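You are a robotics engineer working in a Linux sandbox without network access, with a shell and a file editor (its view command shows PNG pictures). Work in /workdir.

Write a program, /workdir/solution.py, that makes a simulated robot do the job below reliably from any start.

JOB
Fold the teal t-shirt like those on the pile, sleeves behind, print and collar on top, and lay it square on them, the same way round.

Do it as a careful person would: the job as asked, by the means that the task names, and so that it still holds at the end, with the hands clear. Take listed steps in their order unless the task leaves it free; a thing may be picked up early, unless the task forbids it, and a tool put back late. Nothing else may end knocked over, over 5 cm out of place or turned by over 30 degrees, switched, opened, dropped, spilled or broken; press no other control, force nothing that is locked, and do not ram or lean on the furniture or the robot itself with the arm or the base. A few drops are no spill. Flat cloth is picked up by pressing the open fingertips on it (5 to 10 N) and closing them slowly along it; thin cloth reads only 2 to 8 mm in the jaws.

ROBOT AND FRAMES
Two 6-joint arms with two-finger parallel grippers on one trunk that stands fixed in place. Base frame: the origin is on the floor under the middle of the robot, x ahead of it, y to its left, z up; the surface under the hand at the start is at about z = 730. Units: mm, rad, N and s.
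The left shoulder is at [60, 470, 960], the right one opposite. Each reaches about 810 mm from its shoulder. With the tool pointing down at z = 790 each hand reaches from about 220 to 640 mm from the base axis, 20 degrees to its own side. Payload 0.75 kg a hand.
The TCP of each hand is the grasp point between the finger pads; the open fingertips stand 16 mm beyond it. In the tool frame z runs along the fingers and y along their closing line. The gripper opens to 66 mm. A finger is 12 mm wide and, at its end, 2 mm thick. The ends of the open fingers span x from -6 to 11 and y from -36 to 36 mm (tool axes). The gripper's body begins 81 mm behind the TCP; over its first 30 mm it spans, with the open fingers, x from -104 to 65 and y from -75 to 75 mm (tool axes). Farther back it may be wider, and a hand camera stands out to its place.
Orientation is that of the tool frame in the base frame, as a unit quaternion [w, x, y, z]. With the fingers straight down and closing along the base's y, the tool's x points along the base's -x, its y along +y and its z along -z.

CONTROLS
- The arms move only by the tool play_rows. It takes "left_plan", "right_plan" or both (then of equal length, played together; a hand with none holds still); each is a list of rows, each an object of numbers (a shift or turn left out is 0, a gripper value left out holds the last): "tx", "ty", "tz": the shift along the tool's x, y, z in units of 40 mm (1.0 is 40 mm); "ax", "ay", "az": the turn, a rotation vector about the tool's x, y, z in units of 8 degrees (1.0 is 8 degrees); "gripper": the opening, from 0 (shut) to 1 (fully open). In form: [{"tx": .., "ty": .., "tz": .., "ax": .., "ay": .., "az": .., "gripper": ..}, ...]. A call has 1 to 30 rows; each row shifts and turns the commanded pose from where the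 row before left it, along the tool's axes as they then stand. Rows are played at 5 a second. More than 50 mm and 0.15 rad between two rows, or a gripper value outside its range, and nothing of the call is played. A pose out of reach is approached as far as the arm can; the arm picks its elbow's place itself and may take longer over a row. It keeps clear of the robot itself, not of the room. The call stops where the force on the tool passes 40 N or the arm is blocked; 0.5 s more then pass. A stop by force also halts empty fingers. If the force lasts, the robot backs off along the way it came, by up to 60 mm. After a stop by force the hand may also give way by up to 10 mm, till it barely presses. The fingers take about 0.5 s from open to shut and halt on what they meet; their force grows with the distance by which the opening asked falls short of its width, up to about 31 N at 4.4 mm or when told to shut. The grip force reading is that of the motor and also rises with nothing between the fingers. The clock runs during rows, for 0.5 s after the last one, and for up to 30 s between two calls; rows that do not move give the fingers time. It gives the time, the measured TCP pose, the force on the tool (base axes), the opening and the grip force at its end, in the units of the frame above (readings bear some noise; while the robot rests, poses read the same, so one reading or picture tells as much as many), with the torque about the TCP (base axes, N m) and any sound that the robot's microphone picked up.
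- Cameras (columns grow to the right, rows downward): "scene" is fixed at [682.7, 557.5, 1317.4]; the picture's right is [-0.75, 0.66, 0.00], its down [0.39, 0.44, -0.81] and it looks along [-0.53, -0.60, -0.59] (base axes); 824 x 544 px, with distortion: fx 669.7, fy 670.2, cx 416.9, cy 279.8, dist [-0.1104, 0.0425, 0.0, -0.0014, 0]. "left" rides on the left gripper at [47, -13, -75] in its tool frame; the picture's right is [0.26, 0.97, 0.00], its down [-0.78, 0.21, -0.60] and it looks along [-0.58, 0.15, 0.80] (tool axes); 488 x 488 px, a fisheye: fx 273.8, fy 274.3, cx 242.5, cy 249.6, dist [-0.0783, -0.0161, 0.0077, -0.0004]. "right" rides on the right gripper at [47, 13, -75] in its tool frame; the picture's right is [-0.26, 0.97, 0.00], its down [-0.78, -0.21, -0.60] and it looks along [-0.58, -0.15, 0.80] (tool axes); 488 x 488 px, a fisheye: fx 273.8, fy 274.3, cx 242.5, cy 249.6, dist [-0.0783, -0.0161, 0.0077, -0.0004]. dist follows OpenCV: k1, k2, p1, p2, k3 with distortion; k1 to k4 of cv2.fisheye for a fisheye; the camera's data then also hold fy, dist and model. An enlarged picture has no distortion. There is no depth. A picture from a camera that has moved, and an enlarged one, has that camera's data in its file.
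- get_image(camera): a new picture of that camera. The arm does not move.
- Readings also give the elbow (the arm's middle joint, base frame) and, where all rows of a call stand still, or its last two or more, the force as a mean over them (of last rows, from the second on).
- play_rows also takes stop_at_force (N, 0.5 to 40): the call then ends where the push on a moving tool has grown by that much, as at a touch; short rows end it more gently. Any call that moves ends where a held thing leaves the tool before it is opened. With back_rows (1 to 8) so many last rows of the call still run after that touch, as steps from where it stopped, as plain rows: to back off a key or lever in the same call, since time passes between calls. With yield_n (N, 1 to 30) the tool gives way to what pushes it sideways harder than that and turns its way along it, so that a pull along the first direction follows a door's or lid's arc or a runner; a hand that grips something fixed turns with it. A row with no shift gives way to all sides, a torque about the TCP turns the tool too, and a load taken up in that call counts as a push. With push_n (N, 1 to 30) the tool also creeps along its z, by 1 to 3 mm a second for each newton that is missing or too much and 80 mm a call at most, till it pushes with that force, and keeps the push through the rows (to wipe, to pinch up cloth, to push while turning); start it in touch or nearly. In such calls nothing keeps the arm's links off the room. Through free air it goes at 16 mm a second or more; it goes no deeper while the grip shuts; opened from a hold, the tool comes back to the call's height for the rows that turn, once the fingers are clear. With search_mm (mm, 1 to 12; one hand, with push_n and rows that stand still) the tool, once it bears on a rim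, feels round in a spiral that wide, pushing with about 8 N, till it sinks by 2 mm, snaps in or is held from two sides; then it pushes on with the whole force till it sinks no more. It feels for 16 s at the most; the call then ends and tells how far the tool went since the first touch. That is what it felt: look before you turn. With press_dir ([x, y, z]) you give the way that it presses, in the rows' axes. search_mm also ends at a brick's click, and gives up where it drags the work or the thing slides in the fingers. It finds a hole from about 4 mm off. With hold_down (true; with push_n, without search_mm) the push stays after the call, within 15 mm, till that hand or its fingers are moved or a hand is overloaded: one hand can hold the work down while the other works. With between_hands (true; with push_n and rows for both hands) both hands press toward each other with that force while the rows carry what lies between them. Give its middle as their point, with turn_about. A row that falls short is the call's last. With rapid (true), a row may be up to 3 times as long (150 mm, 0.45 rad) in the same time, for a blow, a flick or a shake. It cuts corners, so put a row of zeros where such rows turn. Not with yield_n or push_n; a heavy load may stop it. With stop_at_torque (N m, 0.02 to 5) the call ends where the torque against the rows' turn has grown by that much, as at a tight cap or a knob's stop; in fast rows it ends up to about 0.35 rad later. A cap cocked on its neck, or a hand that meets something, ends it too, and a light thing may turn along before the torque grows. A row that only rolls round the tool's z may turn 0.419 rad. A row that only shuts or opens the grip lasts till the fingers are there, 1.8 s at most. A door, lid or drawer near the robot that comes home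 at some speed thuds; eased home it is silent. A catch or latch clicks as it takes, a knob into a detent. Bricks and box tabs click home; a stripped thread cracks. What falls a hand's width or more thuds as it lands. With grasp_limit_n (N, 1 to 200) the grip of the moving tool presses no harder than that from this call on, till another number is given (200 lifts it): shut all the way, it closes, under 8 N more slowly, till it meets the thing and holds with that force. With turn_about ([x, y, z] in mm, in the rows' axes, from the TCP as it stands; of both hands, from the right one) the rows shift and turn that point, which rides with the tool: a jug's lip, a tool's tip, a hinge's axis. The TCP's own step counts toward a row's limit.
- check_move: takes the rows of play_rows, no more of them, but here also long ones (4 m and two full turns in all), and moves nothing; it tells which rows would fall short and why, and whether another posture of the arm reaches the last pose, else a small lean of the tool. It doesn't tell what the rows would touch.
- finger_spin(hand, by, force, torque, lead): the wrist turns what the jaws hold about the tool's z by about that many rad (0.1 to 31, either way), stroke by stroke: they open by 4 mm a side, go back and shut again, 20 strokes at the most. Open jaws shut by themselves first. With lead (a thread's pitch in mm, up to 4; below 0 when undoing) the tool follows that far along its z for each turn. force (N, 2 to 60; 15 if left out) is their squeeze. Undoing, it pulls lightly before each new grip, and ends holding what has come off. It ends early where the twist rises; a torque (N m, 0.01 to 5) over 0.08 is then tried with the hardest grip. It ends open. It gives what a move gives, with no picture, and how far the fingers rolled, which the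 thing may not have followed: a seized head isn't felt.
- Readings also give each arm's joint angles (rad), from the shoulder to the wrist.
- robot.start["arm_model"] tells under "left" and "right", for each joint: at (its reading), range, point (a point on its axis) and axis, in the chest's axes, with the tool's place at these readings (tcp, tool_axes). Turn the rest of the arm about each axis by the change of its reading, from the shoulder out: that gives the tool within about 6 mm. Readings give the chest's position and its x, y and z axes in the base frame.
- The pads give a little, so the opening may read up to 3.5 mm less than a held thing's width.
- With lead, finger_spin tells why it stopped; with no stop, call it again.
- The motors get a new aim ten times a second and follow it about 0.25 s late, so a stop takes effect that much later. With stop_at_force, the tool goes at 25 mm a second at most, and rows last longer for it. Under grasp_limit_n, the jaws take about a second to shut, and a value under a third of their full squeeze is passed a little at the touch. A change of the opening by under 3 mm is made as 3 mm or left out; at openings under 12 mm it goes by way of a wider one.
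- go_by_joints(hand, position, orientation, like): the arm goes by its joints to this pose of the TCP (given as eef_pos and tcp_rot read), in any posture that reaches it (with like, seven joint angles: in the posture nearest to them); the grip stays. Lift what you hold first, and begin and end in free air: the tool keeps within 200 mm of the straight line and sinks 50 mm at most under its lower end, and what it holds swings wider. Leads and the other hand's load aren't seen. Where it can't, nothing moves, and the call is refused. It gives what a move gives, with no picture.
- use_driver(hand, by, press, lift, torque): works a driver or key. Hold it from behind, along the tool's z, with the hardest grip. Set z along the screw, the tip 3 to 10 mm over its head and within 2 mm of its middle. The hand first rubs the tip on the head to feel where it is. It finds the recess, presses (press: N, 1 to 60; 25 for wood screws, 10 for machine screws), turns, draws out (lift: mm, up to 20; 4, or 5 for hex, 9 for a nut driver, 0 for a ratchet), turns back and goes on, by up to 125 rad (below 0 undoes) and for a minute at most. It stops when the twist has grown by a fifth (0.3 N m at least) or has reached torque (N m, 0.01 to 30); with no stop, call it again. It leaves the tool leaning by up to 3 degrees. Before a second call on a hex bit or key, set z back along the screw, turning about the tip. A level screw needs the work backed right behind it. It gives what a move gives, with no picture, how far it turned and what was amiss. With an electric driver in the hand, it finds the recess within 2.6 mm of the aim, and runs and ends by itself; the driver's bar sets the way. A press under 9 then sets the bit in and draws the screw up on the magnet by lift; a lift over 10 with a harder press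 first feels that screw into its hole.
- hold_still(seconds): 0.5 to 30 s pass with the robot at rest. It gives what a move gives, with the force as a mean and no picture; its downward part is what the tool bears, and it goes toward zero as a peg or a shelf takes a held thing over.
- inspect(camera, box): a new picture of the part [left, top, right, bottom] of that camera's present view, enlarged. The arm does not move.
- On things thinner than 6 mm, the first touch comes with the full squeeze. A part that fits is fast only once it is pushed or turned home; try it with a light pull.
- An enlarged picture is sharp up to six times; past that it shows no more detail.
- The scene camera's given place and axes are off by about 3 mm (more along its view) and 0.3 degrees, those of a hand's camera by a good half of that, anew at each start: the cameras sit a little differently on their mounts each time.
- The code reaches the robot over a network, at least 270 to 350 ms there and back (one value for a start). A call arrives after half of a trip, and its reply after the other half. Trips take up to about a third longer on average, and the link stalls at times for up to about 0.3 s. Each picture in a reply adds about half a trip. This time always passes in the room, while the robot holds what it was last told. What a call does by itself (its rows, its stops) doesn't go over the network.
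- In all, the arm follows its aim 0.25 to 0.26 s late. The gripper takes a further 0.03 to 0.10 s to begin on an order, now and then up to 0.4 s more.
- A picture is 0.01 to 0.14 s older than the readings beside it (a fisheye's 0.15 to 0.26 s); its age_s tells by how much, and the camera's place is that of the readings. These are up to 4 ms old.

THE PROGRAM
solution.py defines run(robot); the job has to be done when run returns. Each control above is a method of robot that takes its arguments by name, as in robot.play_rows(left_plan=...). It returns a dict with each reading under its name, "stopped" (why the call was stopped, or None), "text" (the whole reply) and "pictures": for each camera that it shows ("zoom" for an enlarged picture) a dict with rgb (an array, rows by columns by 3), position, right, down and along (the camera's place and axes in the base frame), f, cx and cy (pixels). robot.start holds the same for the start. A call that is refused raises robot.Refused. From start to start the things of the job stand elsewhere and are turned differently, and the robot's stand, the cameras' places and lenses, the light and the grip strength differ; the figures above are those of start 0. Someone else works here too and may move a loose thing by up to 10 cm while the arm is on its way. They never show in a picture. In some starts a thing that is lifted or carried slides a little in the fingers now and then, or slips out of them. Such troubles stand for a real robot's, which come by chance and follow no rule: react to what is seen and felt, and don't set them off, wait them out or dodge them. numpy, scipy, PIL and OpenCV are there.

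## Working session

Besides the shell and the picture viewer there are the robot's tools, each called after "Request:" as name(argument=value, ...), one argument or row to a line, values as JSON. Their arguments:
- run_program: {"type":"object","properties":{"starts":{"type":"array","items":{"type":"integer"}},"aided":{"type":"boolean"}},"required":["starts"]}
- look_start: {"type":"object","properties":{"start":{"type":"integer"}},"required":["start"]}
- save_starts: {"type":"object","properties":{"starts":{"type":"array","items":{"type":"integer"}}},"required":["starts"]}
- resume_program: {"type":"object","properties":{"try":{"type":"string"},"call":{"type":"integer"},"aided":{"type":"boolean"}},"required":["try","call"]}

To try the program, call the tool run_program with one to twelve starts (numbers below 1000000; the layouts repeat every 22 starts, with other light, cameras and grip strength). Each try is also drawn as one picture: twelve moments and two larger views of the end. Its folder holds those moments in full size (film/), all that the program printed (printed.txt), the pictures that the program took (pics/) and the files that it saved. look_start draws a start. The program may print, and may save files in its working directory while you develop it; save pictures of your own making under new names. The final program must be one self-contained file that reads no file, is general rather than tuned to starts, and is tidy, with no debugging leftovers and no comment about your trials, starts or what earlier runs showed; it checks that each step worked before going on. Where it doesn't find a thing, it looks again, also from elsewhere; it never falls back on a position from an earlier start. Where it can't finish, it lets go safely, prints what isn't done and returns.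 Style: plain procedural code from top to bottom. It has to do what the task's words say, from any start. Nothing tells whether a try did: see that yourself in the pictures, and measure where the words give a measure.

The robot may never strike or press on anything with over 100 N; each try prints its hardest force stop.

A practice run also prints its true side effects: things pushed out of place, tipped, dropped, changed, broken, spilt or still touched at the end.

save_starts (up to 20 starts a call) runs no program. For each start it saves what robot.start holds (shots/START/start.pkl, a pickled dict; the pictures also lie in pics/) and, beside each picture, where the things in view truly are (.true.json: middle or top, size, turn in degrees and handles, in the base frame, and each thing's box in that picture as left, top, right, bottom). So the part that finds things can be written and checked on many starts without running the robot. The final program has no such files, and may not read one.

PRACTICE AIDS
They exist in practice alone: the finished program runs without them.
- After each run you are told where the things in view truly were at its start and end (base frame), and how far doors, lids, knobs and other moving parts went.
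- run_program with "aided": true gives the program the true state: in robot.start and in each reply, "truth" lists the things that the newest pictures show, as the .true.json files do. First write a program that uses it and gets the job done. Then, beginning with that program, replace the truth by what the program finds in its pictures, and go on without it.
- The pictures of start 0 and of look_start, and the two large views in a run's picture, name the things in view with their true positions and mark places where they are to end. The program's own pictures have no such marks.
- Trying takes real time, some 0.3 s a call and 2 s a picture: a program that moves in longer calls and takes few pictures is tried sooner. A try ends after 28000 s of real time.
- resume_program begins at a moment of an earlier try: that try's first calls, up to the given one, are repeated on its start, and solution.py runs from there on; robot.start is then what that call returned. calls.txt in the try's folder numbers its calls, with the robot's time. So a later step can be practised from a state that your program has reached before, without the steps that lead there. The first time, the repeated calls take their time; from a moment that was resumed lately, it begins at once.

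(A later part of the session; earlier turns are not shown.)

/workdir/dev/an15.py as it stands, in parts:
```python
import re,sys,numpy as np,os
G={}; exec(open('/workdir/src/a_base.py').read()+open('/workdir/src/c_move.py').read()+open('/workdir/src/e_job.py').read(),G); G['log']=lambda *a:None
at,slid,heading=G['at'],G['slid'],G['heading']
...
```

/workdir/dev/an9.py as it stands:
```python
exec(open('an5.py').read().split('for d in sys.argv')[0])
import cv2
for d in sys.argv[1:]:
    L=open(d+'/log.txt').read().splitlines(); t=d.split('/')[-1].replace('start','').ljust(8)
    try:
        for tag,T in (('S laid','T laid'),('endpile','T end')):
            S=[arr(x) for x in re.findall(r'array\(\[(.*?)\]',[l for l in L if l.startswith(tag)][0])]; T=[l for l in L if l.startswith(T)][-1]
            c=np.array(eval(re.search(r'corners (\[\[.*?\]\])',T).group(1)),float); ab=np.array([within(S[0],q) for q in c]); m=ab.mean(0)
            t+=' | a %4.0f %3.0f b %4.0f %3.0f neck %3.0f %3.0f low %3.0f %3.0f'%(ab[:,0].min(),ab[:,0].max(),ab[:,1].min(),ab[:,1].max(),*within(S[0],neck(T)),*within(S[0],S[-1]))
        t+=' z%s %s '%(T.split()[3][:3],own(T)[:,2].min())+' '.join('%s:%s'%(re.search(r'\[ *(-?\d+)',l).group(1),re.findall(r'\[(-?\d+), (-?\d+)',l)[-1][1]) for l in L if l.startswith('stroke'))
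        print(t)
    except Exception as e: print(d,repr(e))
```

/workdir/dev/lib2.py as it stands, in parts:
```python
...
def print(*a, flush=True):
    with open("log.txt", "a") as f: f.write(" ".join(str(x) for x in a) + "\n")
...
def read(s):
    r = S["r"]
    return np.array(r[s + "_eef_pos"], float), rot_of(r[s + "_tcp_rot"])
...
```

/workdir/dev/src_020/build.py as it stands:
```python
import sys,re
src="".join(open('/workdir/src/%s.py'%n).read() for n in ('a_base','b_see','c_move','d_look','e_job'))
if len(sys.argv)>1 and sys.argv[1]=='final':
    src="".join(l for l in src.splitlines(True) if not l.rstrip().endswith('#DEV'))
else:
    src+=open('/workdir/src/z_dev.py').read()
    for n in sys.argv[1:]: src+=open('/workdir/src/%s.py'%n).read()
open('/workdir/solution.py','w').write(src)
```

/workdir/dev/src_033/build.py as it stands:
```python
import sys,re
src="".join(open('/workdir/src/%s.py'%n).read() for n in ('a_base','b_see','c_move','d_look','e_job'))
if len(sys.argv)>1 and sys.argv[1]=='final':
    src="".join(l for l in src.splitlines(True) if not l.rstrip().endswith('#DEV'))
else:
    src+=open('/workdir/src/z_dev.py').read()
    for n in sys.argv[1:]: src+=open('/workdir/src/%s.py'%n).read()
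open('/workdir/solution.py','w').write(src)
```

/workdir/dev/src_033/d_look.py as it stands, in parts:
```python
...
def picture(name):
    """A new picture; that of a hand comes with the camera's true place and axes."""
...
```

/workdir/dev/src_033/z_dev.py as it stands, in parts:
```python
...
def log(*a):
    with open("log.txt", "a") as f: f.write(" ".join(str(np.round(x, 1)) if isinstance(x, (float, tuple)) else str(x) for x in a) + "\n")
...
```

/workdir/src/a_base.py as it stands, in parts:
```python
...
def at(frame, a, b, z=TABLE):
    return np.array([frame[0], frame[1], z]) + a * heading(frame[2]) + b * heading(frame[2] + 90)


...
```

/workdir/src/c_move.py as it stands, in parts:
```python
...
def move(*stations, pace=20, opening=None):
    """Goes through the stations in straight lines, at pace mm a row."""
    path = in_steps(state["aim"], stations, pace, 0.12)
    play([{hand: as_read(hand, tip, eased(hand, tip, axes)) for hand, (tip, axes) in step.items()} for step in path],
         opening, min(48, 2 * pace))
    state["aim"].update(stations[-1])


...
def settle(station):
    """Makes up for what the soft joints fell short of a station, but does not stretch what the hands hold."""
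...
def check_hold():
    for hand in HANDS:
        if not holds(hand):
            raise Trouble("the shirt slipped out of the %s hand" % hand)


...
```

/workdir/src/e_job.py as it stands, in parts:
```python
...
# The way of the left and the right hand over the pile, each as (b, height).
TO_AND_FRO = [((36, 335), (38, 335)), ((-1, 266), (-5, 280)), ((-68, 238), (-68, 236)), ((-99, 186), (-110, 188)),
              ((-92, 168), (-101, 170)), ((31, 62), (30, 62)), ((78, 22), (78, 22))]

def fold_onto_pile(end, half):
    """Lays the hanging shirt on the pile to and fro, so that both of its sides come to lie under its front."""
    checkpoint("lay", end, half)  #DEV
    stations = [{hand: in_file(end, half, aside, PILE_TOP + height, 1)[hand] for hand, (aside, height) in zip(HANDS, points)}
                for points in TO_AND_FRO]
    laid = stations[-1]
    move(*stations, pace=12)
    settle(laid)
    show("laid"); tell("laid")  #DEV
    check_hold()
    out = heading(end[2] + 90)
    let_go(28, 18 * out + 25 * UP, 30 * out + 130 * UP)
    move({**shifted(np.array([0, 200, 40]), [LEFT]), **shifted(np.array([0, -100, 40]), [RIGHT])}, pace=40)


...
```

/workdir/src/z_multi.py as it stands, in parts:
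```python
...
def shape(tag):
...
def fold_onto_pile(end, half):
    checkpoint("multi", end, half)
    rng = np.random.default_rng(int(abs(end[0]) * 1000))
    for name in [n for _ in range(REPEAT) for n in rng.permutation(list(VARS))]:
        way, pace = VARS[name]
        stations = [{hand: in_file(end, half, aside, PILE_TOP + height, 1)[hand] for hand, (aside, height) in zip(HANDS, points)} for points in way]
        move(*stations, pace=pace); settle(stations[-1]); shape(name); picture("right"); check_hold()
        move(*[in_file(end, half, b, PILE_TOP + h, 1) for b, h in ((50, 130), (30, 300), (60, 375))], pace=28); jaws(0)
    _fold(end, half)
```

Request:
run_program(
  starts=[210,211,212,213,214,215,216,217,218,219,220,229],
  aided=true,
)

```text
start 210: the program ran to its end; ended at 542 s after 273 calls; force stops 0; side effects: none; picture: runs/042_start210/film.png
truly, at the start (base frame, mm): teal t-shirt middle [456.0, 154.0, 732.0], its own corners (two of the hem, then the upper outer ends) [[250.0, -44.0, 732.0], [203.0, 286.0, 732.0], [534.0, 420.0, 733.0], [605.0, -80.0, 733.0]], the middle of its top edge [657.0, 182.0, 732.0], 100% lying open; folded teal t-shirt middle [384.0, -312.0, 761.0], turned -115.0 degrees; folded teal t-shirt middle [389.0, -318.0, 740.0], turned -118.0 degrees
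truly, at the end (base frame, mm): teal t-shirt middle [370.0, -326.0, 781.0], its own corners (two of the hem, then the upper outer ends) [[469.0, -293.0, 773.0], [435.0, -354.0, 778.0], [429.0, -330.0, 775.0], [400.0, -349.0, 786.0]], the middle of its top edge [483.0, -351.0, 769.0], 30% lying open; folded teal t-shirt middle [373.0, -305.0, 761.0], turned -115.0 degrees; folded teal t-shirt middle [382.0, -310.0, 740.0], turned -111.0 degrees

start 211: the program ran to its end; ended at 589 s after 285 calls; force stops 0; side effects: none; picture: runs/042_start211/film.png
truly, at the start (base frame, mm): teal t-shirt middle [452.0, 151.0, 732.0], its own corners (two of the hem, then the upper outer ends) [[242.0, -42.0, 732.0], [202.0, 289.0, 732.0], [536.0, 415.0, 733.0], [596.0, -86.0, 733.0]], the middle of its top edge [653.0, 175.0, 732.0], 100% lying open; folded teal t-shirt middle [436.0, -301.0, 761.0], turned -75.0 degrees; folded teal t-shirt middle [449.0, -300.0, 740.0], turned -77.0 degrees
truly, at the end (base frame, mm): teal t-shirt middle [400.0, -308.0, 782.0], its own corners (two of the hem, then the upper outer ends) [[431.0, -188.0, 741.0], [436.0, -274.0, 774.0], [442.0, -276.0, 775.0], [388.0, -297.0, 773.0]], the middle of its top edge [510.0, -267.0, 776.0], 31% lying open; folded teal t-shirt middle [425.0, -297.0, 761.0], turned -73.0 degrees; folded teal t-shirt middle [436.0, -288.0, 740.0], turned -77.0 degrees

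start 212: the program ran to its end; ended at 558 s after 283 calls; force stops 0; side effects: none; picture: runs/042_start212/film.png
truly, at the start (base frame, mm): teal t-shirt middle [450.0, 186.0, 732.0], its own corners (two of the hem, then the upper outer ends) [[246.0, -14.0, 732.0], [196.0, 315.0, 732.0], [525.0, 453.0, 733.0], [602.0, -46.0, 733.0]], the middle of its top edge [651.0, 217.0, 732.0], 100% lying open; folded teal t-shirt middle [411.0, -331.0, 761.0], turned -69.0 degrees; folded teal t-shirt middle [424.0, -333.0, 740.0], turned -71.0 degrees
truly, at the end (base frame, mm): teal t-shirt middle [421.0, -342.0, 781.0], its own corners (two of the hem, then the upper outer ends) [[489.0, -259.0, 773.0], [453.0, -330.0, 781.0], [459.0, -320.0, 773.0], [460.0, -351.0, 794.0]], the middle of its top edge [529.0, -292.0, 771.0], 30% lying open; folded teal t-shirt middle [415.0, -327.0, 761.0], turned -71.0 degrees; folded teal t-shirt middle [429.0, -324.0, 740.0], turned -72.0 degrees; mixing dish middle [372.0, -750.0, 928.0], turned 0.0 degrees
truly, parts that move: top sink counter drawer slides from 0 (shut) to 475 (open) mm: 0 at the start, 0 to 0 on the way, 0 at the end; second sink counter drawer slides from 0 (shut) to 475 (open) mm: 0 at the start, 0 to 0 on the way, 0 at the end

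start 213: the program ran to its end; ended at 561 s after 272 calls; force stops 0; side effects: none; picture: runs/042_start213/film.png
truly, at the start (base frame, mm): teal t-shirt middle [456.0, 175.0, 732.0], its own corners (two of the hem, then the upper outer ends) [[221.0, 14.0, 732.0], [228.0, 347.0, 732.0], [577.0, 425.0, 733.0], [565.0, -80.0, 733.0]], the middle of its top edge [659.0, 170.0, 732.0], 100% lying open; folded teal t-shirt middle [395.0, -294.0, 761.0], turned -100.0 degrees; folded teal t-shirt middle [403.0, -309.0, 740.0], turned -102.0 degrees
truly, at the end (base frame, mm): teal t-shirt middle [366.0, -293.0, 783.0], its own corners (two of the hem, then the upper outer ends) [[470.0, -241.0, 773.0], [394.0, -279.0, 773.0], [422.0, -285.0, 773.0], [408.0, -310.0, 792.0]], the middle of its top edge [482.0, -319.0, 773.0], 29% lying open; folded teal t-shirt middle [377.0, -288.0, 761.0], turned -101.0 degrees; folded teal t-shirt middle [389.0, -301.0, 740.0], turned -100.0 degrees

start 214: the program ran to its end; ended at 600 s after 301 calls; force stops 0; side effects: none; picture: runs/042_start214/film.png
truly, at the start (base frame, mm): teal t-shirt middle [458.0, 129.0, 732.0], its own corners (two of the hem, then the upper outer ends) [[192.0, 26.0, 732.0], [275.0, 348.0, 732.0], [632.0, 345.0, 733.0], [506.0, -144.0, 733.0]], the middle of its top edge [654.0, 79.0, 732.0], 100% lying open; folded teal t-shirt middle [359.0, -337.0, 761.0], turned -58.0 degrees; folded teal t-shirt middle [371.0, -342.0, 740.0], turned -61.0 degrees
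truly, at the end (base frame, mm): teal t-shirt middle [350.0, -352.0, 782.0], its own corners (two of the hem, then the upper outer ends) [[397.0, -256.0, 773.0], [424.0, -345.0, 775.0], [378.0, -318.0, 773.0], [386.0, -353.0, 778.0]], the middle of its top edge [446.0, -280.0, 773.0], 33% lying open; folded teal t-shirt middle [354.0, -344.0, 761.0], turned -63.0 degrees; folded teal t-shirt middle [361.0, -346.0, 740.0], turned -66.0 degrees; mixing dish middle [372.0, -750.0, 928.0], turned 0.0 degrees
truly, parts that move: second sink counter drawer slides from 0 (shut) to 475 (open) mm: 0 at the start, 0 to 0 on the way, 0 at the end

start 215: the program ran to its end; ended at 593 s after 291 calls; force stops 0; side effects: none; picture: runs/042_start215/film.png
truly, at the start (base frame, mm): teal t-shirt middle [521.0, 149.0, 732.0], its own corners (two of the hem, then the upper outer ends) [[273.0, 8.0, 732.0], [308.0, 339.0, 732.0], [662.0, 388.0, 733.0], [609.0, -114.0, 733.0]], the middle of its top edge [723.0, 128.0, 732.0], 100% lying open
truly, at the end (base frame, mm): teal t-shirt middle [522.0, -331.0, 782.0], its own corners (two of the hem, then the upper outer ends) [[602.0, -282.0, 773.0], [578.0, -324.0, 781.0], [571.0, -302.0, 773.0], [556.0, -348.0, 793.0]], the middle of its top edge [629.0, -304.0, 767.0], 29% lying open; folded teal t-shirt middle [512.0, -309.0, 761.0], turned -89.0 degrees; folded teal t-shirt middle [513.0, -316.0, 740.0], turned -90.0 degrees; mixing dish middle [422.0, -700.0, 928.0], turned 0.0 degrees

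start 216: the program ran to its end; ended at 566 s after 280 calls; force stops 0; side effects: none; picture: runs/042_start216/film.png
truly, at the start (base frame, mm): teal t-shirt middle [481.0, 158.0, 732.0], its own corners (two of the hem, then the upper outer ends) [[254.0, -14.0, 732.0], [245.0, 319.0, 732.0], [589.0, 413.0, 733.0], [603.0, -91.0, 733.0]], the middle of its top edge [684.0, 163.0, 732.0], 100% lying open; folded teal t-shirt middle [417.0, -379.0, 761.0], turned -78.0 degrees; folded teal t-shirt middle [430.0, -378.0, 740.0], turned -81.0 degrees
truly, at the end (base frame, mm): teal t-shirt middle [415.0, -388.0, 784.0], its own corners (two of the hem, then the upper outer ends) [[485.0, -275.0, 761.0], [446.0, -340.0, 778.0], [450.0, -359.0, 772.0], [449.0, -383.0, 791.0]], the middle of its top edge [527.0, -366.0, 776.0], 27% lying open; folded teal t-shirt middle [416.0, -383.0, 761.0], turned -83.0 degrees; folded teal t-shirt middle [427.0, -380.0, 740.0], turned -82.0 degrees

start 217: the program ran to its end; ended at 551 s after 276 calls; force stops 0; side effects: none; picture: runs/042_start217/film.png
truly, at the start (base frame, mm): teal t-shirt middle [472.0, 106.0, 732.0], its own corners (two of the hem, then the upper outer ends) [[262.0, -87.0, 732.0], [223.0, 244.0, 732.0], [557.0, 370.0, 733.0], [616.0, -132.0, 733.0]], the middle of its top edge [673.0, 129.0, 732.0], 100% lying open; folded teal t-shirt middle [434.0, -321.0, 761.0], turned -74.0 degrees; folded teal t-shirt middle [447.0, -320.0, 740.0], turned -76.0 degrees
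truly, at the end (base frame, mm): teal t-shirt middle [401.0, -328.0, 784.0], its own corners (two of the hem, then the upper outer ends) [[482.0, -235.0, 773.0], [450.0, -287.0, 782.0], [451.0, -297.0, 773.0], [427.0, -336.0, 794.0]], the middle of its top edge [510.0, -295.0, 775.0], 28% lying open; folded teal t-shirt middle [418.0, -324.0, 761.0], turned -71.0 degrees; folded teal t-shirt middle [429.0, -324.0, 740.0], turned -73.0 degrees; mixing dish middle [372.0, -750.0, 928.0], turned 0.0 degrees
truly, parts that move: top sink counter drawer slides from 0 (shut) to 475 (open) mm: 0 at the start, 0 to 0 on the way, 0 at the end; second sink counter drawer slides from 0 (shut) to 475 (open) mm: 0 at the start, 0 to 0 on the way, 0 at the end

start 218: the program ran to its end; ended at 576 s after 272 calls; force stops 0; side effects: none; picture: runs/042_start218/film.png
truly, at the start (base frame, mm): teal t-shirt middle [438.0, 57.0, 732.0], its own corners (two of the hem, then the upper outer ends) [[207.0, -111.0, 732.0], [206.0, 222.0, 732.0], [552.0, 310.0, 733.0], [553.0, -194.0, 733.0]], the middle of its top edge [641.0, 58.0, 732.0], 100% lying open; folded teal t-shirt middle [347.0, -303.0, 761.0], turned -74.0 degrees; folded teal t-shirt middle [360.0, -302.0, 740.0], turned -77.0 degrees
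truly, at the end (base frame, mm): teal t-shirt middle [353.0, -300.0, 783.0], its own corners (two of the hem, then the upper outer ends) [[447.0, -226.0, 773.0], [410.0, -276.0, 773.0], [392.0, -283.0, 773.0], [371.0, -318.0, 792.0]], the middle of its top edge [469.0, -282.0, 777.0], 29% lying open; folded teal t-shirt middle [365.0, -296.0, 761.0], turned -81.0 degrees; folded teal t-shirt middle [379.0, -292.0, 740.0], turned -83.0 degrees; mixing dish middle [372.0, -750.0, 928.0], turned 0.0 degrees
truly, parts that move: top sink counter drawer slides from 0 (shut) to 475 (open) mm: 0 at the start, 0 to 0 on the way, 0 at the end

start 219: the program ran to its end; ended at 614 s after 295 calls; force stops 1, the hardest at 40 N; side effects: none; picture: runs/042_start219/film.png
truly, at the start (base frame, mm): teal t-shirt middle [498.0, 131.0, 732.0], its own corners (two of the hem, then the upper outer ends) [[273.0, -43.0, 732.0], [261.0, 290.0, 732.0], [604.0, 387.0, 733.0], [622.0, -117.0, 733.0]], the middle of its top edge [701.0, 138.0, 732.0], 100% lying open; folded teal t-shirt middle [532.0, -352.0, 761.0], turned -97.0 degrees
truly, at the end (base frame, mm): teal t-shirt middle [565.0, -347.0, 778.0], its own corners (two of the hem, then the upper outer ends) [[647.0, -241.0, 773.0], [600.0, -331.0, 777.0], [601.0, -312.0, 772.0], [584.0, -361.0, 786.0]], the middle of its top edge [673.0, -317.0, 774.0], 29% lying open; folded teal t-shirt middle [567.0, -315.0, 761.0], turned -95.0 degrees; folded teal t-shirt middle [554.0, -317.0, 740.0], turned -92.0 degrees; mixing dish middle [422.0, -750.0, 928.0], turned 0.0 degrees

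start 220: the program ran to its end; ended at 589 s after 284 calls; force stops 0; side effects: none; picture: runs/042_start220/film.png
truly, at the start (base frame, mm): teal t-shirt middle [442.0, 136.0, 732.0], its own corners (two of the hem, then the upper outer ends) [[184.0, 13.0, 732.0], [244.0, 341.0, 732.0], [600.0, 364.0, 733.0], [510.0, -133.0, 733.0]], the middle of its top edge [642.0, 100.0, 732.0], 100% lying open; folded teal t-shirt middle [444.0, -310.0, 761.0], turned -88.0 degrees; folded teal t-shirt middle [455.0, -317.0, 740.0], turned -91.0 degrees
truly, at the end (base frame, mm): teal t-shirt middle [426.0, -322.0, 784.0], its own corners (two of the hem, then the upper outer ends) [[511.0, -266.0, 773.0], [491.0, -299.0, 776.0], [483.0, -320.0, 772.0], [444.0, -337.0, 794.0]], the middle of its top edge [541.0, -320.0, 774.0], 28% lying open; folded teal t-shirt middle [436.0, -317.0, 761.0], turned -85.0 degrees; folded teal t-shirt middle [452.0, -316.0, 740.0], turned -87.0 degrees; mixing dish middle [372.0, -750.0, 928.0], turned 0.0 degrees
truly, parts that move: spray bottle trigger turns from 0 (shut) to 20 (open) degrees: -0 at the start, -0 to -0 on the way, -0 at the end

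start 229: the program ran to its end; ended at 576 s after 286 calls; force stops 0; side effects: none; picture: runs/042_start229/film.png
truly, at the start (base frame, mm): teal t-shirt middle [475.0, 129.0, 732.0], its own corners (two of the hem, then the upper outer ends) [[267.0, -67.0, 732.0], [224.0, 264.0, 732.0], [556.0, 394.0, 733.0], [622.0, -106.0, 733.0]], the middle of its top edge [676.0, 155.0, 732.0], 100% lying open; folded teal t-shirt middle [436.0, -325.0, 761.0], turned -78.0 degrees; folded teal t-shirt middle [450.0, -324.0, 740.0], turned -81.0 degrees
truly, at the end (base frame, mm): teal t-shirt middle [417.0, -326.0, 782.0], its own corners (two of the hem, then the upper outer ends) [[500.0, -231.0, 773.0], [465.0, -336.0, 777.0], [452.0, -309.0, 773.0], [440.0, -333.0, 782.0]], the middle of its top edge [534.0, -304.0, 773.0], 32% lying open; folded teal t-shirt middle [437.0, -316.0, 761.0], turned -78.0 degrees; folded teal t-shirt middle [447.0, -311.0, 740.0], turned -81.0 degrees; mixing dish middle [422.0, -750.0, 928.0], turned 0.0 degrees
```

```bash
cd /workdir/dev; cat > an17.py <<'E'
import re,sys,numpy as np,collections
D=collections.defaultdict(list); seq={}
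for d in sys.argv[1:]:
    n=d.split('start')[1]; seq[n]=[]
    for l in open(d+'/log.txt'):
        if l.startswith('V '):
            v=np.array(eval(l[l.index('['):]),float); D[l.split()[1]].append((n,v)); seq[n].append((l.split()[1],v))
f=lambda v:' '.join('%4.0f'%x for x in v)
print('              nearA     farA      nearB     farB      hemB      slvB      neck      L              R')
for k,r in D.items():
    M=np.array([v for n,v in r]); print(k.ljust(6),'%2d'%len(r),'mean',f(M.mean(0)[:20])); print('          sd  ',f(M.std(0)[:20]))
for j,nm in ((5,'nearB'),(7,'farB')):
    print(nm,list(seq))
    for k,r in D.items(): print(k.ljust(6),' |'.join(''.join('%5.0f'%v[j] for m,v in r if m==n) for n in seq))
E
python3 an17.py ../runs/042_*; python3 an9.py ../runs/042_*;  python3 an14.py ../runs/042_*; FACE=0 python3 an14.py ../runs/042_*; grep -h "STOP\|SHORT\|TROUBLE" ../runs/042_*/log.txt | cut -c1-330; cat ../runs/042_*/printed.txt
```

```text
              nearA     farA      nearB     farB      hemB      slvB      neck      L              R
flat   24 mean -114   79  105   76 -100  -91  103  -80   48   11   36   19  106    7  -93   77   16   63   75   22
          sd      8   12   14   16   19   16   18   18   16   20   12    8    7    7    6   14    2    5    5    4
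arc    24 mean -114   79  106   76 -100  -90  104  -80   48   13   38   19  107    8  -92   78   18   64   75   22
          sd      9   12   16   17   17   16   16   18   14   17   11    8    6    6    6   12    4    5    5    4
steep  24 mean -114   80  106   74 -106  -75  110  -63   48   28   35   20  105    6  -93   78   15   63   75   22
          sd      8    9   16   16   13   14   18   18   15   16   13    7    7    7    5   11    2    4    5    3
long   24 mean -114   79  107   74 -108  -82  101  -80   49   15   22   59  105    6  -93   78   15   63   75   22
          sd      9   15   18   18   13   13   15   14   16   18   17   12    7    6    6   14    2    6    4    3
base   24 mean -114   80  106   75 -103  -88  103  -78   49   12   36   18  106    7  -93   79   15   63   75   22
          sd      8   12   16   17   17   15   17   19   17   19   12    7    7    7    6   13    2    6    5    3
low    24 mean -114   77  107   74 -109  -81  104  -76   46   13   17   68  105    6  -93   76   16   62   74   21
          sd      8   15   18   18   14   15   14   11   16   17   12   11    7    7    6   16    2    6    5    4
fast   24 mean -114   81  108   74  -99  -86  104  -79   54   12   39   22  107    7  -93   79   16   64   75   22
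          sd      8    9   16   18   16   16   12   13   16   19   10    9    6    7    5   10    2    4    5    3
nearB ['210', '211', '212', '213', '214', '215', '216', '217', '218', '219', '220', '229']
flat     -76 -102 |  -73  -77 | -122 -126 | -100  -88 |  -89 -106 |  -87 -126 |  -79  -84 |  -79  -84 |  -90  -78 |  -97 -108 |  -70  -76 |  -78  -98
arc      -79  -79 |  -88 -105 |  -82 -135 |  -89 -120 |  -81  -89 |  -85 -118 |  -82  -88 |  -78  -83 |  -86  -79 |  -87 -120 |  -78  -71 |  -72  -87
steep    -83  -89 |  -64  -74 |  -84  -84 |  -80  -89 |  -54  -75 |  -70 -113 |  -59  -82 |  -78  -59 |  -84  -60 |  -58  -96 |  -69  -59 |  -63  -75
long     -94  -91 |  -78  -72 |  -92 -115 |  -77  -74 |  -84  -86 |  -70  -90 |  -76  -87 |  -69  -72 |  -88  -83 |  -70 -119 |  -68  -66 |  -74  -80
base     -95  -99 |  -78  -78 |  -80 -124 |  -83  -97 |  -89  -88 |  -92 -121 |  -66  -84 |  -82  -72 |  -84  -80 |  -90 -113 |  -80  -65 |  -85  -82
low      -85 -117 |  -74  -76 |  -94  -97 |  -79  -81 |  -77  -80 |  -75  -94 |  -74  -94 |  -66  -62 |  -74  -71 |  -62 -121 |  -75  -71 |  -79  -67
fast     -69  -82 |  -71  -85 |  -71 -112 |  -61 -108 |  -94 -117 |  -94 -124 |  -82  -86 |  -84  -63 |  -75  -76 |  -98  -97 |  -81  -74 |  -80  -88
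farB ['210', '211', '212', '213', '214', '215', '216', '217', '218', '219', '220', '229']
flat     -96  -68 |  -91  -55 |  -88  -68 |  -76  -77 | -100 -109 |  -98  -55 |  -78  -45 |  -99  -91 |  -78  -77 |  -98  -50 |  -55  -76 |  -96  -99
arc     -104  -66 |  -88  -51 |  -67  -57 |  -73  -75 | -101 -103 |  -98  -61 |  -52  -69 |  -98  -99 |  -75  -77 |  -96  -64 |  -55  -79 |  -95 -105
steep    -99  -70 |  -54  -52 |  -62  -40 |  -66  -69 |  -57  -78 |  -39  -35 |  -56  -47 | -100  -57 |  -69  -72 |  -86  -53 |  -55  -52 |  -99  -54
long     -83  -84 |  -56  -91 |  -95  -80 |  -85  -86 |  -80  -84 |  -81  -75 |  -52  -42 |  -67  -81 | -100  -87 |  -99  -62 |  -85  -86 |  -85  -88
base     -94  -69 |  -91  -49 |  -87  -68 |  -75  -68 |  -75 -102 | -102  -78 |  -76  -67 | -104  -57 |  -75  -75 | -106  -44 |  -52  -54 |  -97 -108
low      -83  -73 |  -56  -56 |  -79  -81 |  -76  -80 |  -89  -80 |  -77  -76 |  -75  -45 |  -70  -70 |  -77  -85 |  -89  -73 |  -76  -82 |  -86  -89
fast     -80  -78 |  -49  -55 |  -92  -70 |  -84  -78 |  -94 -100 |  -98  -83 |  -85  -63 |  -66  -66 |  -73  -77 |  -97  -80 |  -88  -74 |  -82  -76
042_210  | a -116 132 b -129 105 neck 118   9 low  27 -35 | a -116 132 b -130 103 neck 119   5 low  10  -1 z801 773.0 -90:20
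042_211  | a -142 108 b -102  97 neck  91   7 low  13 -24 | a -144 109 b -109 114 neck  90   4 low  13   5 z805 741.0 -90:23 -90:26
042_212  | a -103 120 b -124  99 neck 118   1 low  17 -26 | a -101 125 b -117  94 neck 119  -4 low  14  -2 z803 773.0 -90:20 -90:26
042_213  | a -114 111 b  -96 101 neck 108 -11 low  14 -29 | a -106 113 b -104 101 neck 109 -10 low  14 -10 z804 773.0 -90:17
042_214  | a -113 104 b -119 111 neck 112  18 low  10 -26 | a -115 104 b -121 104 neck 111  15 low   5  -5 z802 773.0 -90:23 -90:26 180:-26
042_215  | a -111 132 b -130 101 neck 118  10 low  30 -37 | a -111 130 b -124  95 neck 117   3 low   1  -7 z803 773.0 -90:20 -90:26 0:5
042_216  | a -106 141 b -112 113 neck 113   7 low  22 -27 | a -107 140 b -114 111 neck 112   3 low  11   2 z806 761.0 -90:17 -90:26
042_217  | a -116  91 b  -89  97 neck  97  -1 low  13 -25 | a -119  91 b  -90  96 neck  96  -3 low  10  -4 z805 773.0 -90:17
042_218  | a -115  99 b  -96  97 neck 105  -3 low  10 -22 | a -115 101 b -101  99 neck 105  -2 low  14   2 z808 773.0 -90:20
042_219  | a -121 109 b -148  94 neck 102  -1 low  34 -40 | a -120 122 b -144  99 neck 106   7 low -13  -3 z803 772.0 -90:20 -90:26 0:5
042_220  | a -120 122 b  -77  93 neck 105  -7 low  17 -21 | a -119 122 b  -80  96 neck 104 -12 low  16  -0 z805 772.0 -90:26 -90:26
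042_229  | a -132  87 b -104 103 neck  98  -5 low  15 -21 | a -131  87 b -107 102 neck  97  -8 low  11   3 z805 773.0 -90:26 -90:26
 -90 spin   34 042_217 len 170 r 521 dr -167 | z 737 734 e   5  -5 | top 162 low 134
 -90 spin   12 042_218 len 150 r 516 dr -135 | z 733 734 e  -1  -5 | top 141 low 114
 -90 spin   25 042_214 len 108 r 493 dr -132 | z 733 735 e   1  -5 | top  92 low  64
 -90 spin   19 042_216 len 120 r 528 dr -123 | z 739 736 e   6  -3 | top 130 low  99
 -90 spin   27 042_211 len  90 r 514 dr -117 | z 733 733 e   1  -6 | top  81 low  54
 -90 spin   27 042_215 len  90 r 515 dr -117 | z 738 733 e   6  -6 | top  96 low  54
 -90 spin   27 042_220 len  90 r 476 dr -109 | z 733 734 e  -6  -5 | top  79 low  64
 -90 spin   17 042_212 len 108 r 505 dr -108 | z 736 736 e   1  -3 | top 107 low  75
 -90 spin    0 042_213 len 130 r 516 dr -100 | z 734 735 e   1  -4 | top 128 low 110
 -90 spin  -15 042_210 len 130 r 518 dr  -88 | z 741 733 e   7  -6 | top 140 low 103
 -90 spin   18 042_219 len  60 r 513 dr  -80 | z 748 747 e  16   8 | top  88 low  77
 -90 spin   18 042_229 len  60 r 482 dr  -76 | z 735 735 e  -4  -4 | top  44 low  25
 -90 spin    3 042_214 len  90 r 402 dr  -45 | z 734 735 e  -5  -4 | top  83 low  83
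 -90 spin    2 042_212 len  70 r 428 dr  -36 | z 736 735 e  -3  -4 | top  73 low  75
 -90 spin  -11 042_229 len 140 r 472 dr  -32 | z 734 734 e  -5  -5 | top 132 low 125
 -90 spin    0 042_216 len  70 r 411 dr  -22 | z 735 735 e  -4  -3 | top  85 low  79
 -90 spin  -18 042_219 len  90 r 499 dr   -9 | z 736 738 e  -2   6 | top 114 low  73
 -90 spin   -8 042_211 len  70 r 466 dr   -4 | z 733 733 e  -6   1 | top  64 low  58
 -90 spin  -22 042_215 len 110 r 494 dr    9 | z 733 734 e  -6   2 | top 112 low 113
 -90 spin  -21 042_220 len  90 r 475 dr   11 | z 732 736 e  -7   5 | top  86 low  81
   0 spin   -8 042_215 len  40 r 312 dr   48 | z 733 733 e   1   1 | top  53 low  39
   0 spin  -18 042_219 len  90 r 296 dr  115 | z 736 737 e   4   5 | top 108 low 110
STOP stopped in row 1 (left hand): the held thing left the tool; the commanded pose is now the measured one t=19/48 stopped in row 1 (left hand): the held thing  | l [373 297 732] e[0 0 0] F[ 3 -3  3] w17.0 g2 | r [297  26 731] e[0 0 0] F[-3 -8  3] w16.3 g1
SHORT right hand : row 1 (row 1: joint 5 at its end (1 is at the shoulder); short by 7.0 mm and 0.105 rad) t=519/3712  | l [ 333  330 1000] e[3 0 0] F[ 3 -1  0] w65.9 g0 | r [ 379 -186 1000] e[ 1 -3  1] F[ -9 -12  -3] w65.8 g0
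SHORT right hand : row 2 (row 2: joint 5 at its end (1 is at the shoulder); short by 7.0 mm and 0.105 rad) t=520/3713  | l [ 333  330 1000] e[3 0 0] F[ 2 -1 -1] w65.9 g0 | r [ 376 -181  998] e[ 0 -2  0] F[-14 -19  -6] w65.8 g0
STOP stopped in row 1 (left hand): the held thing left the tool; the commanded pose is now the measured one t=166/713 stopped in row 1 (left hand): the held thing  | l [499  67 734] e[0 0 0] F[-18  17   2] w25.2 g1 | r [338  75 737] e[0 0 0] F[ -4 -13   3] w25.2 g0
SHORT right hand : row 8 (row 8: joint 5 at its end (1 is at the shoulder); short by 4.0 mm and 0.07 rad) t=498/3713  | l [329 340 995] e[-1  9 -5] F[ 2 -2 -1] w66.1 g0 | r [ 428 -189 1005] e[2 7 5] F[-21 -22 -10] w66.1 g0
SHORT right hand : row 2 (row 2: joint 5 at its end (1 is at the shoulder); short by 6.0 mm and 0.105 rad) t=540/3838  | l [335 326 998] e[ 5 -3 -2] F[ 2 -1 -1] w65.6 g0 | r [ 397 -166  997] e[0 0 0] F[-14 -18  -6] w65.9 g0
STOP stopped in row 4 (right hand): the force on the tool passed its limit at 40 N (the readings are from after the stop); the commanded pose is now the measured one t=570/3482 stopped in row 4 (right hand): the force on t | l [329 328 997] e[-1 -2 -3] F[0 0 1] w65.9 g0 | r [ 472 -211  736] e[0 0 0] F[-12 -11   3] w65.9 g0
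```

```bash
cd /workdir/runs; for n in 212 215 219 220; do echo $n; grep "^V " 042_start$n/log.txt | python3 -c "
import sys
for l in sys.stdin: print(l.split()[1].ljust(6),' '.join('%4d'%x for x in eval(l[l.index('['):])))"; done; grep -A40 "^CP return" 042_start219/log.txt | grep -v "^  print" | sed -e 's/| l [^|]*//' | cut -c1-200
```

```text
212
fast   -109   81  127   54 -106  -71  108  -92   76   11   50   27  115    6  -93   71   15   65   70   24    0   10   -3
base   -108   77  127   52 -103  -80  111  -87   69    8   43   23  116    4  -93   68   18   64   69   22    0   10   -3
long   -106   77  128   54 -106  -92  104  -95   59   -1   32   50  116    6  -91   68   18   64   70   21   -1   10   -3
flat   -108   75  111   73  -70 -122  117  -88   62  -18   48   17  118   13  -93   67   19   64   71   24   -1   11   -4
steep  -108   75  112   71 -101  -84  120  -62   57   15   53   24  117    8  -93   67   19   65   71   26   -1   11   -4
arc    -108   74  129   59 -101  -82  124  -67   66    2   42   19  117   11  -93   67   18   64   70   23   -1   11   -4
low    -107   75  129   57 -103  -94  109  -79   52  -14   20   54  117    9  -93   66   19   64   71   25   -1   11   -4
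long   -107   74  130   59  -96 -115  116  -80   45  -12    7   44  118   12  -92   65   19   65   71   24   -1   11   -4
fast   -106   76  129   58  -76 -112  121  -70   48   -1   43   20  119   11  -92   67   20   63   70   24   -1   11   -4
base   -107   75  129   60  -82 -124  124  -68   41  -17   45   10  119   13  -93   67   19   62   69   23   -1   12   -4
arc    -105   73  131   60  -65 -135  130  -57   39   -2   43    9  120   14  -92   65   22   64   68   24   -1   12   -4
low    -106   73  130   59 -101  -97  116  -81   50  -16   15   52  118    9  -92   65   19   63   69   21   -1   12   -4
flat   -107   72  130   62  -73 -126  123  -68   42   -4   40   13  118   14  -94   64   20   63   71   25   -1   12   -5
steep  -106   72  130   61 -102  -84  137  -40   39   25   45   19  119   12  -93   64   19   63   72   26   -2   12   -5
215
long   -103   94  124   62 -104  -70  100  -81   72   10   27   59  111   14 -100   80   17   63   73   22    7    2   -1
base   -103   94   95   87  -73  -92   84 -102   64   12   41   21  108   13 -100   80   17   64   73   26    7    3   -1
fast   -104   90  108   74  -72  -94   90  -98   65    9   50   20  110   11 -100   76   17   64   72   26    6    5   -2
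arc    -102   88  101   83  -91  -85   92  -98   54   13   44   23  111   12  -99   74   22   65   73   24    6    5   -2
flat   -104   85   99   85  -93  -87   90  -98   47   10   42   25  109   13 -102   72   17   63   71   22    6    7   -3
steep  -104   81  125   63 -103  -70  131  -39   57   13   45   20  113   15 -101   67   17   63   69   21    6   10   -4
low    -106   76  123   63 -105  -75  110  -77   57    9   26   71  113   14 -103   63   17   61   67   17    6   13   -5
long   -106   72  124   63  -97  -90  114  -75   51    8   21   64  115   15 -103   58   17   62   67   25    6   16   -6
base   -105   66  125   63  -79 -121  123  -78   64  -31   39   13  118   15 -101   54   17   61   63   19    5   19   -7
fast   -107   63  124   64  -55 -124  120  -83   72  -13   51   18  118   17 -103   50   18   60   65   20    5   20   -8
arc    -106   62  125   65  -59 -118  128  -61   51   16   50   20  119   18 -103   50   19   60   64   19    5   20   -8
low    -107   59  124   61  -97  -94  121  -76   56    4   35   62  115   14 -104   46   17   60   63   21    5   23   -9
steep  -106   59  124   65  -73 -113  139  -35   60   -5   51   18  117   15 -102   46   17   59   62   14    4   23   -9
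flat   -106   55  124   66  -49 -126  141  -55   66   -7   59   16  119   20 -103   43   18   59   62   14    4   24  -10
219
long   -105   96  102   85 -116  -70   75  -99   50   35   29   47  100   -1  -94   83   13   69   70   23    4    4    0
low    -109   92  101   82 -109  -62   83  -89   55   30   23   70  100    0  -94   83   13   67   70   22    4    4    0
steep  -110   89  101   81 -103  -58   81  -86   52   33   25   25   99    0  -95   80   13   66   70   23    4    5   -1
arc    -110   88  102   83  -93  -87   79  -96   39   24   25   18  100    2  -95   78   14   67   72   23    4    5   -1
base   -110   85  100   82  -95  -90   73 -106   41   17   33   19  100    0  -95   77   13   65   70   23    4    6   -2
fast   -113   83   98   83  -88  -98   72  -97   33   16   31   17  100    1  -97   75   12   64   70   22    4    7   -3
flat   -113   79   96   82  -91  -97   75  -98   34    8   31   21  100    0  -97   71   12   63   70   22    4    9   -4
fast   -114   75   95   83  -93  -97   90  -80   31   12   34   18  101   -1  -99   68   11   61   69   22    4   11   -5
steep  -116   66   92   85  -87  -96  118  -53   31   23   32   19  102    1 -100   59   12   58   69   23    4   14   -8
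flat   -117   56   89   86  -79 -108  124  -50   27   18   32   20  103    3 -102   50   11   55   69   22    4   18  -11
arc    -117   49   87   86  -70 -120  115  -64   28   15   39   13  102    6 -102   43   13   53   68   22    5   20  -12
base   -119   42   82   86  -80 -113  127  -44   24   19   24    9  102    6 -104   37   12   49   66   22    6   23  -15
long   -124   33   74   90  -70 -119  121  -62   18   23   10   50  101    7 -108   29   11   46   66   22    8   25  -18
low    -121   32   73   89  -71 -121  120  -73   17   18    0   56  102    6 -106   28   13   44   65   22    8   26  -18
220
flat   -119   84  119   52 -106  -70  118  -55   64   34   46   -4  109   -1  -88   86   13   67   72   24    2    4    1
fast   -119   84  119   50 -109  -81   91  -88   52   26   34   11  106   -4  -88   86   12   67   70   23    2    4    1
steep  -119   85  119   52 -109  -69  118  -55   46   47   39   13  110   -1  -88   87   13   66   70   23    2    4    1
arc    -120   84  104   69 -116  -78  122  -55   50   19   54    1  108   -1  -88   86   12   68   73   24    2    4    1
base   -120   85  120   56 -114  -80  124  -52   50   23   53    4  111    2  -90   87   12   67   73   25    2    4    1
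long   -119   83  120   54 -116  -68   97  -85   61    8   51   61  109    0  -89   85   12   66   73   24    2    4    1
low    -118   83  120   54 -120  -75   99  -76   45   18   24   74  108   -1  -87   86   12   67   73   23    2    4    1
base   -119   82  121   54 -114  -65  122  -54   51   23   47   20  110    0  -88   84   12   67   73   23    2    4    1
low    -118   80  121   53 -116  -71  102  -82   46   12   27   70  109   -2  -88   83   14   67   73   22    2    4    1
flat   -118   81  122   56 -106  -76  106  -76   63   19   44   22  113    2  -88   84   14   67   73   23    2    4    1
fast   -118   80  123   56 -108  -74  111  -74   68   20   55   22  114    1  -88   83   13   67   72   23    2    5    1
arc    -120   81  122   56 -111  -71  105  -79   61   17   50   19  112    1  -89   84   10   67   74   23    2    5    1
long   -119   77  121   55 -115  -66   96  -86   60   17   53   63  108    1  -89   81   12   66   75   23    2    5    0
steep  -120   78  121   58 -104  -59  125  -52   59   42   56   23  111    2  -90   81   11   64   72   16    2    5    0
CP return 520.6
return [ 409.8 -162.2   -4.9] [ 531.6 -359.2   -7.3] 231.8
stroke [-90.  60.   0.  18.] 184.4 [11, 20, 26, 26, 26, 26]
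down t=541/3408  | r [354 -49 748] e[-2 10 16] F[-6 -9 14] w65.9 g0
pushed t=543/3420  | r [ 330 -131  747] e[-1 11  8] F[ 9 19 10] w65.9 g0
pushed t=544/3428  | r [ 328 -140  747] e[-4 13  8] F[ 8 20 11] w65.9 g0
pile [ 436.2 -257.3   17.7] [array([ 425., -220.,   -4.]), array([ 429., -260.,   -1.])]
return [ 432.3 -248.1   20.8] [ 531.6 -359.2   -7.3] 157.4
stroke [-90.  90.   0. -18.] 86.1 [26, 26, 26, 26, 26, 26]
changed [0, 24]
down t=568/3463  | r [ 423 -127  736] e[-15  15  -2] F[10 27  2] w65.7 g0
STOP stopped in row 4 (right hand): the force on the tool passed its limit at 40 N (the readings are from after the stop); the commanded pose is now the measured one t=570/3482 stopped in row 4 (right
pushed t=571/3485  | r [ 487 -230  738] e[-1  7  6] F[-17 -13   5] w65.9 g0
pushed t=572/3491  | r [ 490 -237  736] e[0 7 4] F[14 12  3] w65.9 g0
pile [ 464.  -367.2   12.9] [array([ 459., -329.,   -8.]), array([ 445., -332.,   -5.])]
return [ 460.9 -357.7   16. ] [ 531.6 -359.2   -7.3] 82.3
stroke [  0.  90.   0. -18.] 24.4 [5, 5, 8, 11, 14, 20]
down t=591/3523  | r [ 329 -346  736] e[-1  5  4] F[-11  -4   5] w65.9 g0
pushed t=593/3542  | r [ 434 -298  737] e[-1  2  5] F[-10  -6   8] w65.9 g0
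pushed t=594/3548  | r [ 435 -298  737] e[-1  4  5] F[-10  -5   6] w65.9 g0
pile [ 571.9 -353.2   16. ] [array([ 567., -315.,   -5.]), array([ 554., -317.,   -2.])]
return [ 568.3 -343.9   19.1] [ 531.6 -359.2   -7.3] 62.0
T home top 803.0 corners [[638, -222], [450, -278], [516, -455], [680, -421]] own [[647, -241, 773], [600, -331, 777], [601, -312, 772], [584, -361, 786]] neck [673.0, -317.0, 774.0] open 0.3
S home pile [array([ 567., -315.,   -5.]), array([ 554., -317.,   -2.])]
T end top 803.0 corners [[638, -222], [450, -278], [516, -455], [680, -421]] own [[647, -241, 773], [600, -331, 777], [601, -312, 772], [584, -361, 786]] neck [673.0, -317.0, 774.0] open 0.3
endpile [array([ 567., -315.,   -5.]), array([ 554., -317.,   -2.])]
end t=612/3573  | r [ 331 -328  998] e[ 1  2 -2] F[12  6  5] w65.9 g0
```

```bash
cd /workdir/dev; cat > an17.py <<'E'
import re,sys,numpy as np,collections
exec(open('/workdir/src/a_base.py').read())
D=collections.defaultdict(list); seq={}
for d in sys.argv[1:]:
    n=d.split('start')[1]; seq[n]=[]
    for l in open(d+'/log.txt'):
        if l.startswith('V '):
            v=np.array(eval(l[l.index('['):]),float); S=v[20:23]
            for j in (0,2,4,6,8,10,12,14,17): v[j:j+2]=at(S,*v[j:j+2])[:2]
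            D[l.split()[1]].append((n,v)); seq[n].append((l.split()[1],v))
f=lambda v:' '.join('%4.0f'%x for x in v)
print('                 nearA     farA      nearB     farB      hemB      slvB      neck      L              R')
for k,r in D.items():
    M=np.array([v for n,v in r]); print(k.ljust(6),'%2d'%len(r),'mean',f(M.mean(0)[:20])); print('          sd  ',f(M.std(0)[:20]))
    W=np.vstack([(lambda m:(m-m.mean(0))*np.sqrt(len(m)/max(len(m)-1,1)))(np.array([v for m,v in r if m==n])) for n in seq if any(m==n for m,v in r)]); print('        within',f(np.sqrt((W**2).mean(0))[:20]))
for j,nm in ((5,'nearB'),(7,'farB')):
    print(nm,list(seq))
    for k,r in D.items(): print(k.ljust(6),' |'.join(''.join('%5.0f'%v[j] for m,v in r if m==n) for n in seq))
print('slab turn per lay'); 
for n in seq: print(n,f([v[22] for k,v in seq[n]]),'| Lz',f([v[16] for k,v in seq[n]][:5]))
E
python3 an17.py ../runs/042_*
```

```text
                 nearA     farA      nearB     farB      hemB      slvB      neck      L              R
flat   24 mean -108   89  111   74 -103  -82  101  -82   51   13   40   21  108    5  -87   87   16   69   76   22
          sd     11    6   15   15   15   12   15   17   16   20   13    8    7    9    3    2    2    3    2    4
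        within    2    2    9    7   10    8   15   16    6   12    6    7    3    2    2    1    1    1    1    4
arc    24 mean -108   87  112   75 -102  -82  103  -81   52   14   41   21  110    7  -87   85   18   69   76   22
          sd     11    7   16   17   14   14   14   18   14   18   12    8    6    7    3    2    4    3    2    4
        within    2    1    8    6    9   14   12   15    9    9    6    8    3    3    2    1    2    1    1    3
steep  24 mean -109   88  112   73 -108  -67  109  -65   51   30   38   22  108    5  -87   86   15   68   76   22
          sd     11    7   17   16   10    9   17   19   15   14   13    9    7    9    3    2    2    3    2    3
        within    2    1    4    3    5   11   13   16    9    8    7    6    3    2    2    1    1    1    1    3
long   24 mean -108   89  113   72 -110  -73  100  -82   53   16   28   62  108    5  -87   87   15   69   76   22
          sd     11    7   17   17    9    9   12   11   15   18   18   12    7    8    3    2    2    3    2    3
        within    2    2    4    5    5    6    9   10   11    8   13   16    2    2    1    1    1    1    1    3
base   24 mean -109   89  112   73 -105  -80  102  -79   52   14   39   20  108    6  -87   87   15   68   75   22
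          sd     11    7   16   17   14   10   15   19   17   18   13    7    7    8    3    2    2    3    2    3
        within    2    1    7    6    8   11   15   19   10   13    5    7    3    3    2    1    1    2    1    3
low    24 mean -108   88  113   72 -112  -70  101  -78   49   15   23   72  107    5  -87   86   16   69   76   21
          sd     11    7   17   17    9    7   10    9   15   16   13   10    8    9    3    2    2    3    2    4
        within    2    2    3    4    3    4    6    5    7    5    4    4    3    1    2    1    1    1    1    3
fast   24 mean -109   89  113   73 -101  -79  103  -80   57   13   42   23  109    6  -87   87   16   69   76   22
          sd     10    7   16   17   14   14   10   12   16   18   10    9    7    8    3    2    2    3    2    3
        within    2    1    4    3    8   14    8    8   11    9    7    8    3    3    1    1    2    1    1    2
nearB ['210', '211', '212', '213', '214', '215', '216', '217', '218', '219', '220', '229']
flat     -73  -68 |  -75  -78 | -106 -107 |  -94  -78 |  -86 -102 |  -75  -92 |  -68  -65 |  -81  -86 |  -88  -76 |  -81  -73 |  -68  -74 |  -79  -98
arc      -76  -59 |  -89 -106 |  -64 -118 |  -86 -112 |  -81  -86 |  -77  -89 |  -73  -64 |  -80  -85 |  -84  -76 |  -80  -83 |  -76  -68 |  -73  -87
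steep    -74  -70 |  -66  -75 |  -66  -63 |  -74  -79 |  -54  -71 |  -53  -77 |  -57  -69 |  -80  -58 |  -82  -58 |  -51  -69 |  -67  -54 |  -64  -75
long     -85  -70 |  -79  -73 |  -76  -97 |  -74  -67 |  -81  -83 |  -66  -63 |  -67  -55 |  -71  -74 |  -86  -81 |  -66  -67 |  -66  -61 |  -75  -80
base     -86  -75 |  -80  -79 |  -64 -106 |  -77  -87 |  -89  -85 |  -88  -91 |  -64  -74 |  -84  -71 |  -82  -77 |  -81  -65 |  -78  -63 |  -86  -82
low      -74  -82 |  -76  -77 |  -76  -78 |  -76  -73 |  -74  -76 |  -53  -55 |  -70  -70 |  -68  -61 |  -72  -68 |  -58  -67 |  -73  -69 |  -79  -67
fast     -58  -64 |  -73  -86 |  -55  -95 |  -58  -99 |  -91 -114 |  -86  -95 |  -73  -67 |  -86  -62 |  -73  -74 |  -86  -78 |  -79  -71 |  -80  -88
farB ['210', '211', '212', '213', '214', '215', '216', '217', '218', '219', '220', '229']
flat    -100  -85 |  -96  -60 |  -85  -66 |  -81  -82 | -101 -109 |  -96  -55 |  -86  -58 | -101  -93 |  -76  -75 |  -94  -55 |  -49  -70 |  -97  -99
arc     -108  -78 |  -93  -56 |  -64  -54 |  -78  -81 | -101 -104 |  -96  -58 |  -60  -82 | -100 -101 |  -73  -74 |  -92  -67 |  -49  -72 |  -96 -105
steep   -103  -80 |  -60  -57 |  -59  -40 |  -71  -75 |  -57  -78 |  -38  -33 |  -62  -59 | -102  -60 |  -67  -70 |  -82  -55 |  -49  -47 | -100  -54
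long     -88  -96 |  -61  -95 |  -90  -77 |  -90  -91 |  -81  -85 |  -81  -71 |  -59  -61 |  -69  -83 |  -98  -85 |  -95  -71 |  -79  -81 |  -86  -88
base     -99  -83 |  -96  -54 |  -83  -64 |  -80  -74 |  -75 -103 | -100  -73 |  -82  -76 | -106  -60 |  -73  -72 | -102  -52 |  -46  -48 |  -98 -108
low      -90  -91 |  -62  -61 |  -75  -77 |  -81  -84 |  -90  -80 |  -73  -71 |  -82  -61 |  -72  -73 |  -75  -82 |  -85  -81 |  -70  -76 |  -86  -89
fast     -87  -89 |  -55  -60 |  -88  -67 |  -89  -84 |  -95 -100 |  -96  -79 |  -91  -75 |  -68  -69 |  -71  -75 |  -94  -77 |  -82  -67 |  -82  -76
slab turn per lay
210   -2   -2   -4   -4   -4   -5   -5   -8   -8   -8   -9  -11  -14  -14 | Lz   15   15   15   16   17
211   -1   -1   -1   -1   -1   -1   -1   -1   -1   -1   -1   -1   -1   -1 | Lz   16   14   16   16   17
212   -3   -3   -3   -4   -4   -4   -4   -4   -4   -4   -4   -4   -5   -5 | Lz   15   18   18   19   19
213   -2   -2   -2   -2   -3   -3   -3   -3   -3   -4   -4   -4   -4   -4 | Lz   14   15   15   14   15
214    0    0    0   -1   -1   -1   -1   -1   -1   -1   -1   -1   -1   -1 | Lz   13   13   19   13   13
215   -1   -1   -2   -2   -3   -4   -5   -6   -7   -8   -8   -9   -9  -10 | Lz   17   17   17   22   17
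216   -2   -2   -3   -4   -4   -4   -5   -5   -6   -8   -8  -10  -10  -13 | Lz   17   17   18   16   21
217    0    0    0    0    0    0    0    0    0    0   -1   -1   -1   -1 | Lz   18   16   17   20   18
218    0    0    0    0    0    0    0    0    0    0    0    0    0    0 | Lz   15   15   14   15   15
219    0    0   -1   -1   -2   -3   -4   -5   -8  -11  -12  -15  -18  -18 | Lz   13   13   13   14   13
220    1    1    1    1    1    1    1    1    1    1    1    1    0    0 | Lz   13   12   13   12   12
229    0    0    0    0    0    0    0    0    0    0    0    0    0    0 | Lz   17   14   14   15   13
```

```bash
cd /workdir/src; python3 - <<'E'
s=open('e_job.py').read()
a=s.index("TO_AND_FRO = ["); b=s.index("def fold_onto_pile")
s=s[:a]+'''TO_AND_FRO = [((150, 320), (150, 320)), ((110, 240), (110, 240)), ((70, 222), (70, 216)), ((-100, 217), (-100, 211)),
              ((-106, 190), (-106, 190)), ((-96, 170), (-96, 170)), ((30, 64), (30, 62)), ((78, 25), (78, 22))]


'''+s[b:]
open('e_job.py','w').write(s)
s=open('z_multi.py').read()
a=s.index("BACK = "); b=s.index("REPEAT")
s=s[:a]+'''T = TO_AND_FRO
def pts(*R, dl=6): return [((b, h + dl), (b, h)) for b, h in R]
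VARS = {
 "A": (T, 12),
 "far": (T[:2] + pts((70, 208), (-114, 203), dl=5) + pts((-118, 188), (-106, 170), dl=0) + T[6:], 12),
 "high": (T[:2] + pts((70, 226), (-88, 221), dl=5) + T[4:], 12),
 "short": (pts((90, 335), (70, 250), dl=0) + pts((40, 216)) + T[3:], 12),
 "quick": (T, 20),
 "nodip": (T[:4] + pts((-85, 170), dl=0) + T[6:], 12),
}
'''+s[b:]
s=s.replace('move(*stations, pace=pace); settle(stations[-1]); shape(name); picture("right"); check_hold()','move(*stations, pace=pace); shape(name); check_hold()')
open('z_multi.py','w').write(s)
E
python3 build.py z_multi; cat z_multi.py | head -16
```

```text
def both(R, L=None): return list(zip(L or R, R))
T = TO_AND_FRO
def pts(*R, dl=6): return [((b, h + dl), (b, h)) for b, h in R]
VARS = {
 "A": (T, 12),
 "far": (T[:2] + pts((70, 208), (-114, 203), dl=5) + pts((-118, 188), (-106, 170), dl=0) + T[6:], 12),
 "high": (T[:2] + pts((70, 226), (-88, 221), dl=5) + T[4:], 12),
 "short": (pts((90, 335), (70, 250), dl=0) + pts((40, 216)) + T[3:], 12),
 "quick": (T, 20),
 "nodip": (T[:4] + pts((-85, 170), dl=0) + T[6:], 12),
}
REPEAT = 2
def shape(tag):
    rep = state["robot"].get_image(camera="scene"); S = state["pile"]
    t = [a for a in rep.get("truth", []) if a["name"] == "teal t-shirt"]
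```

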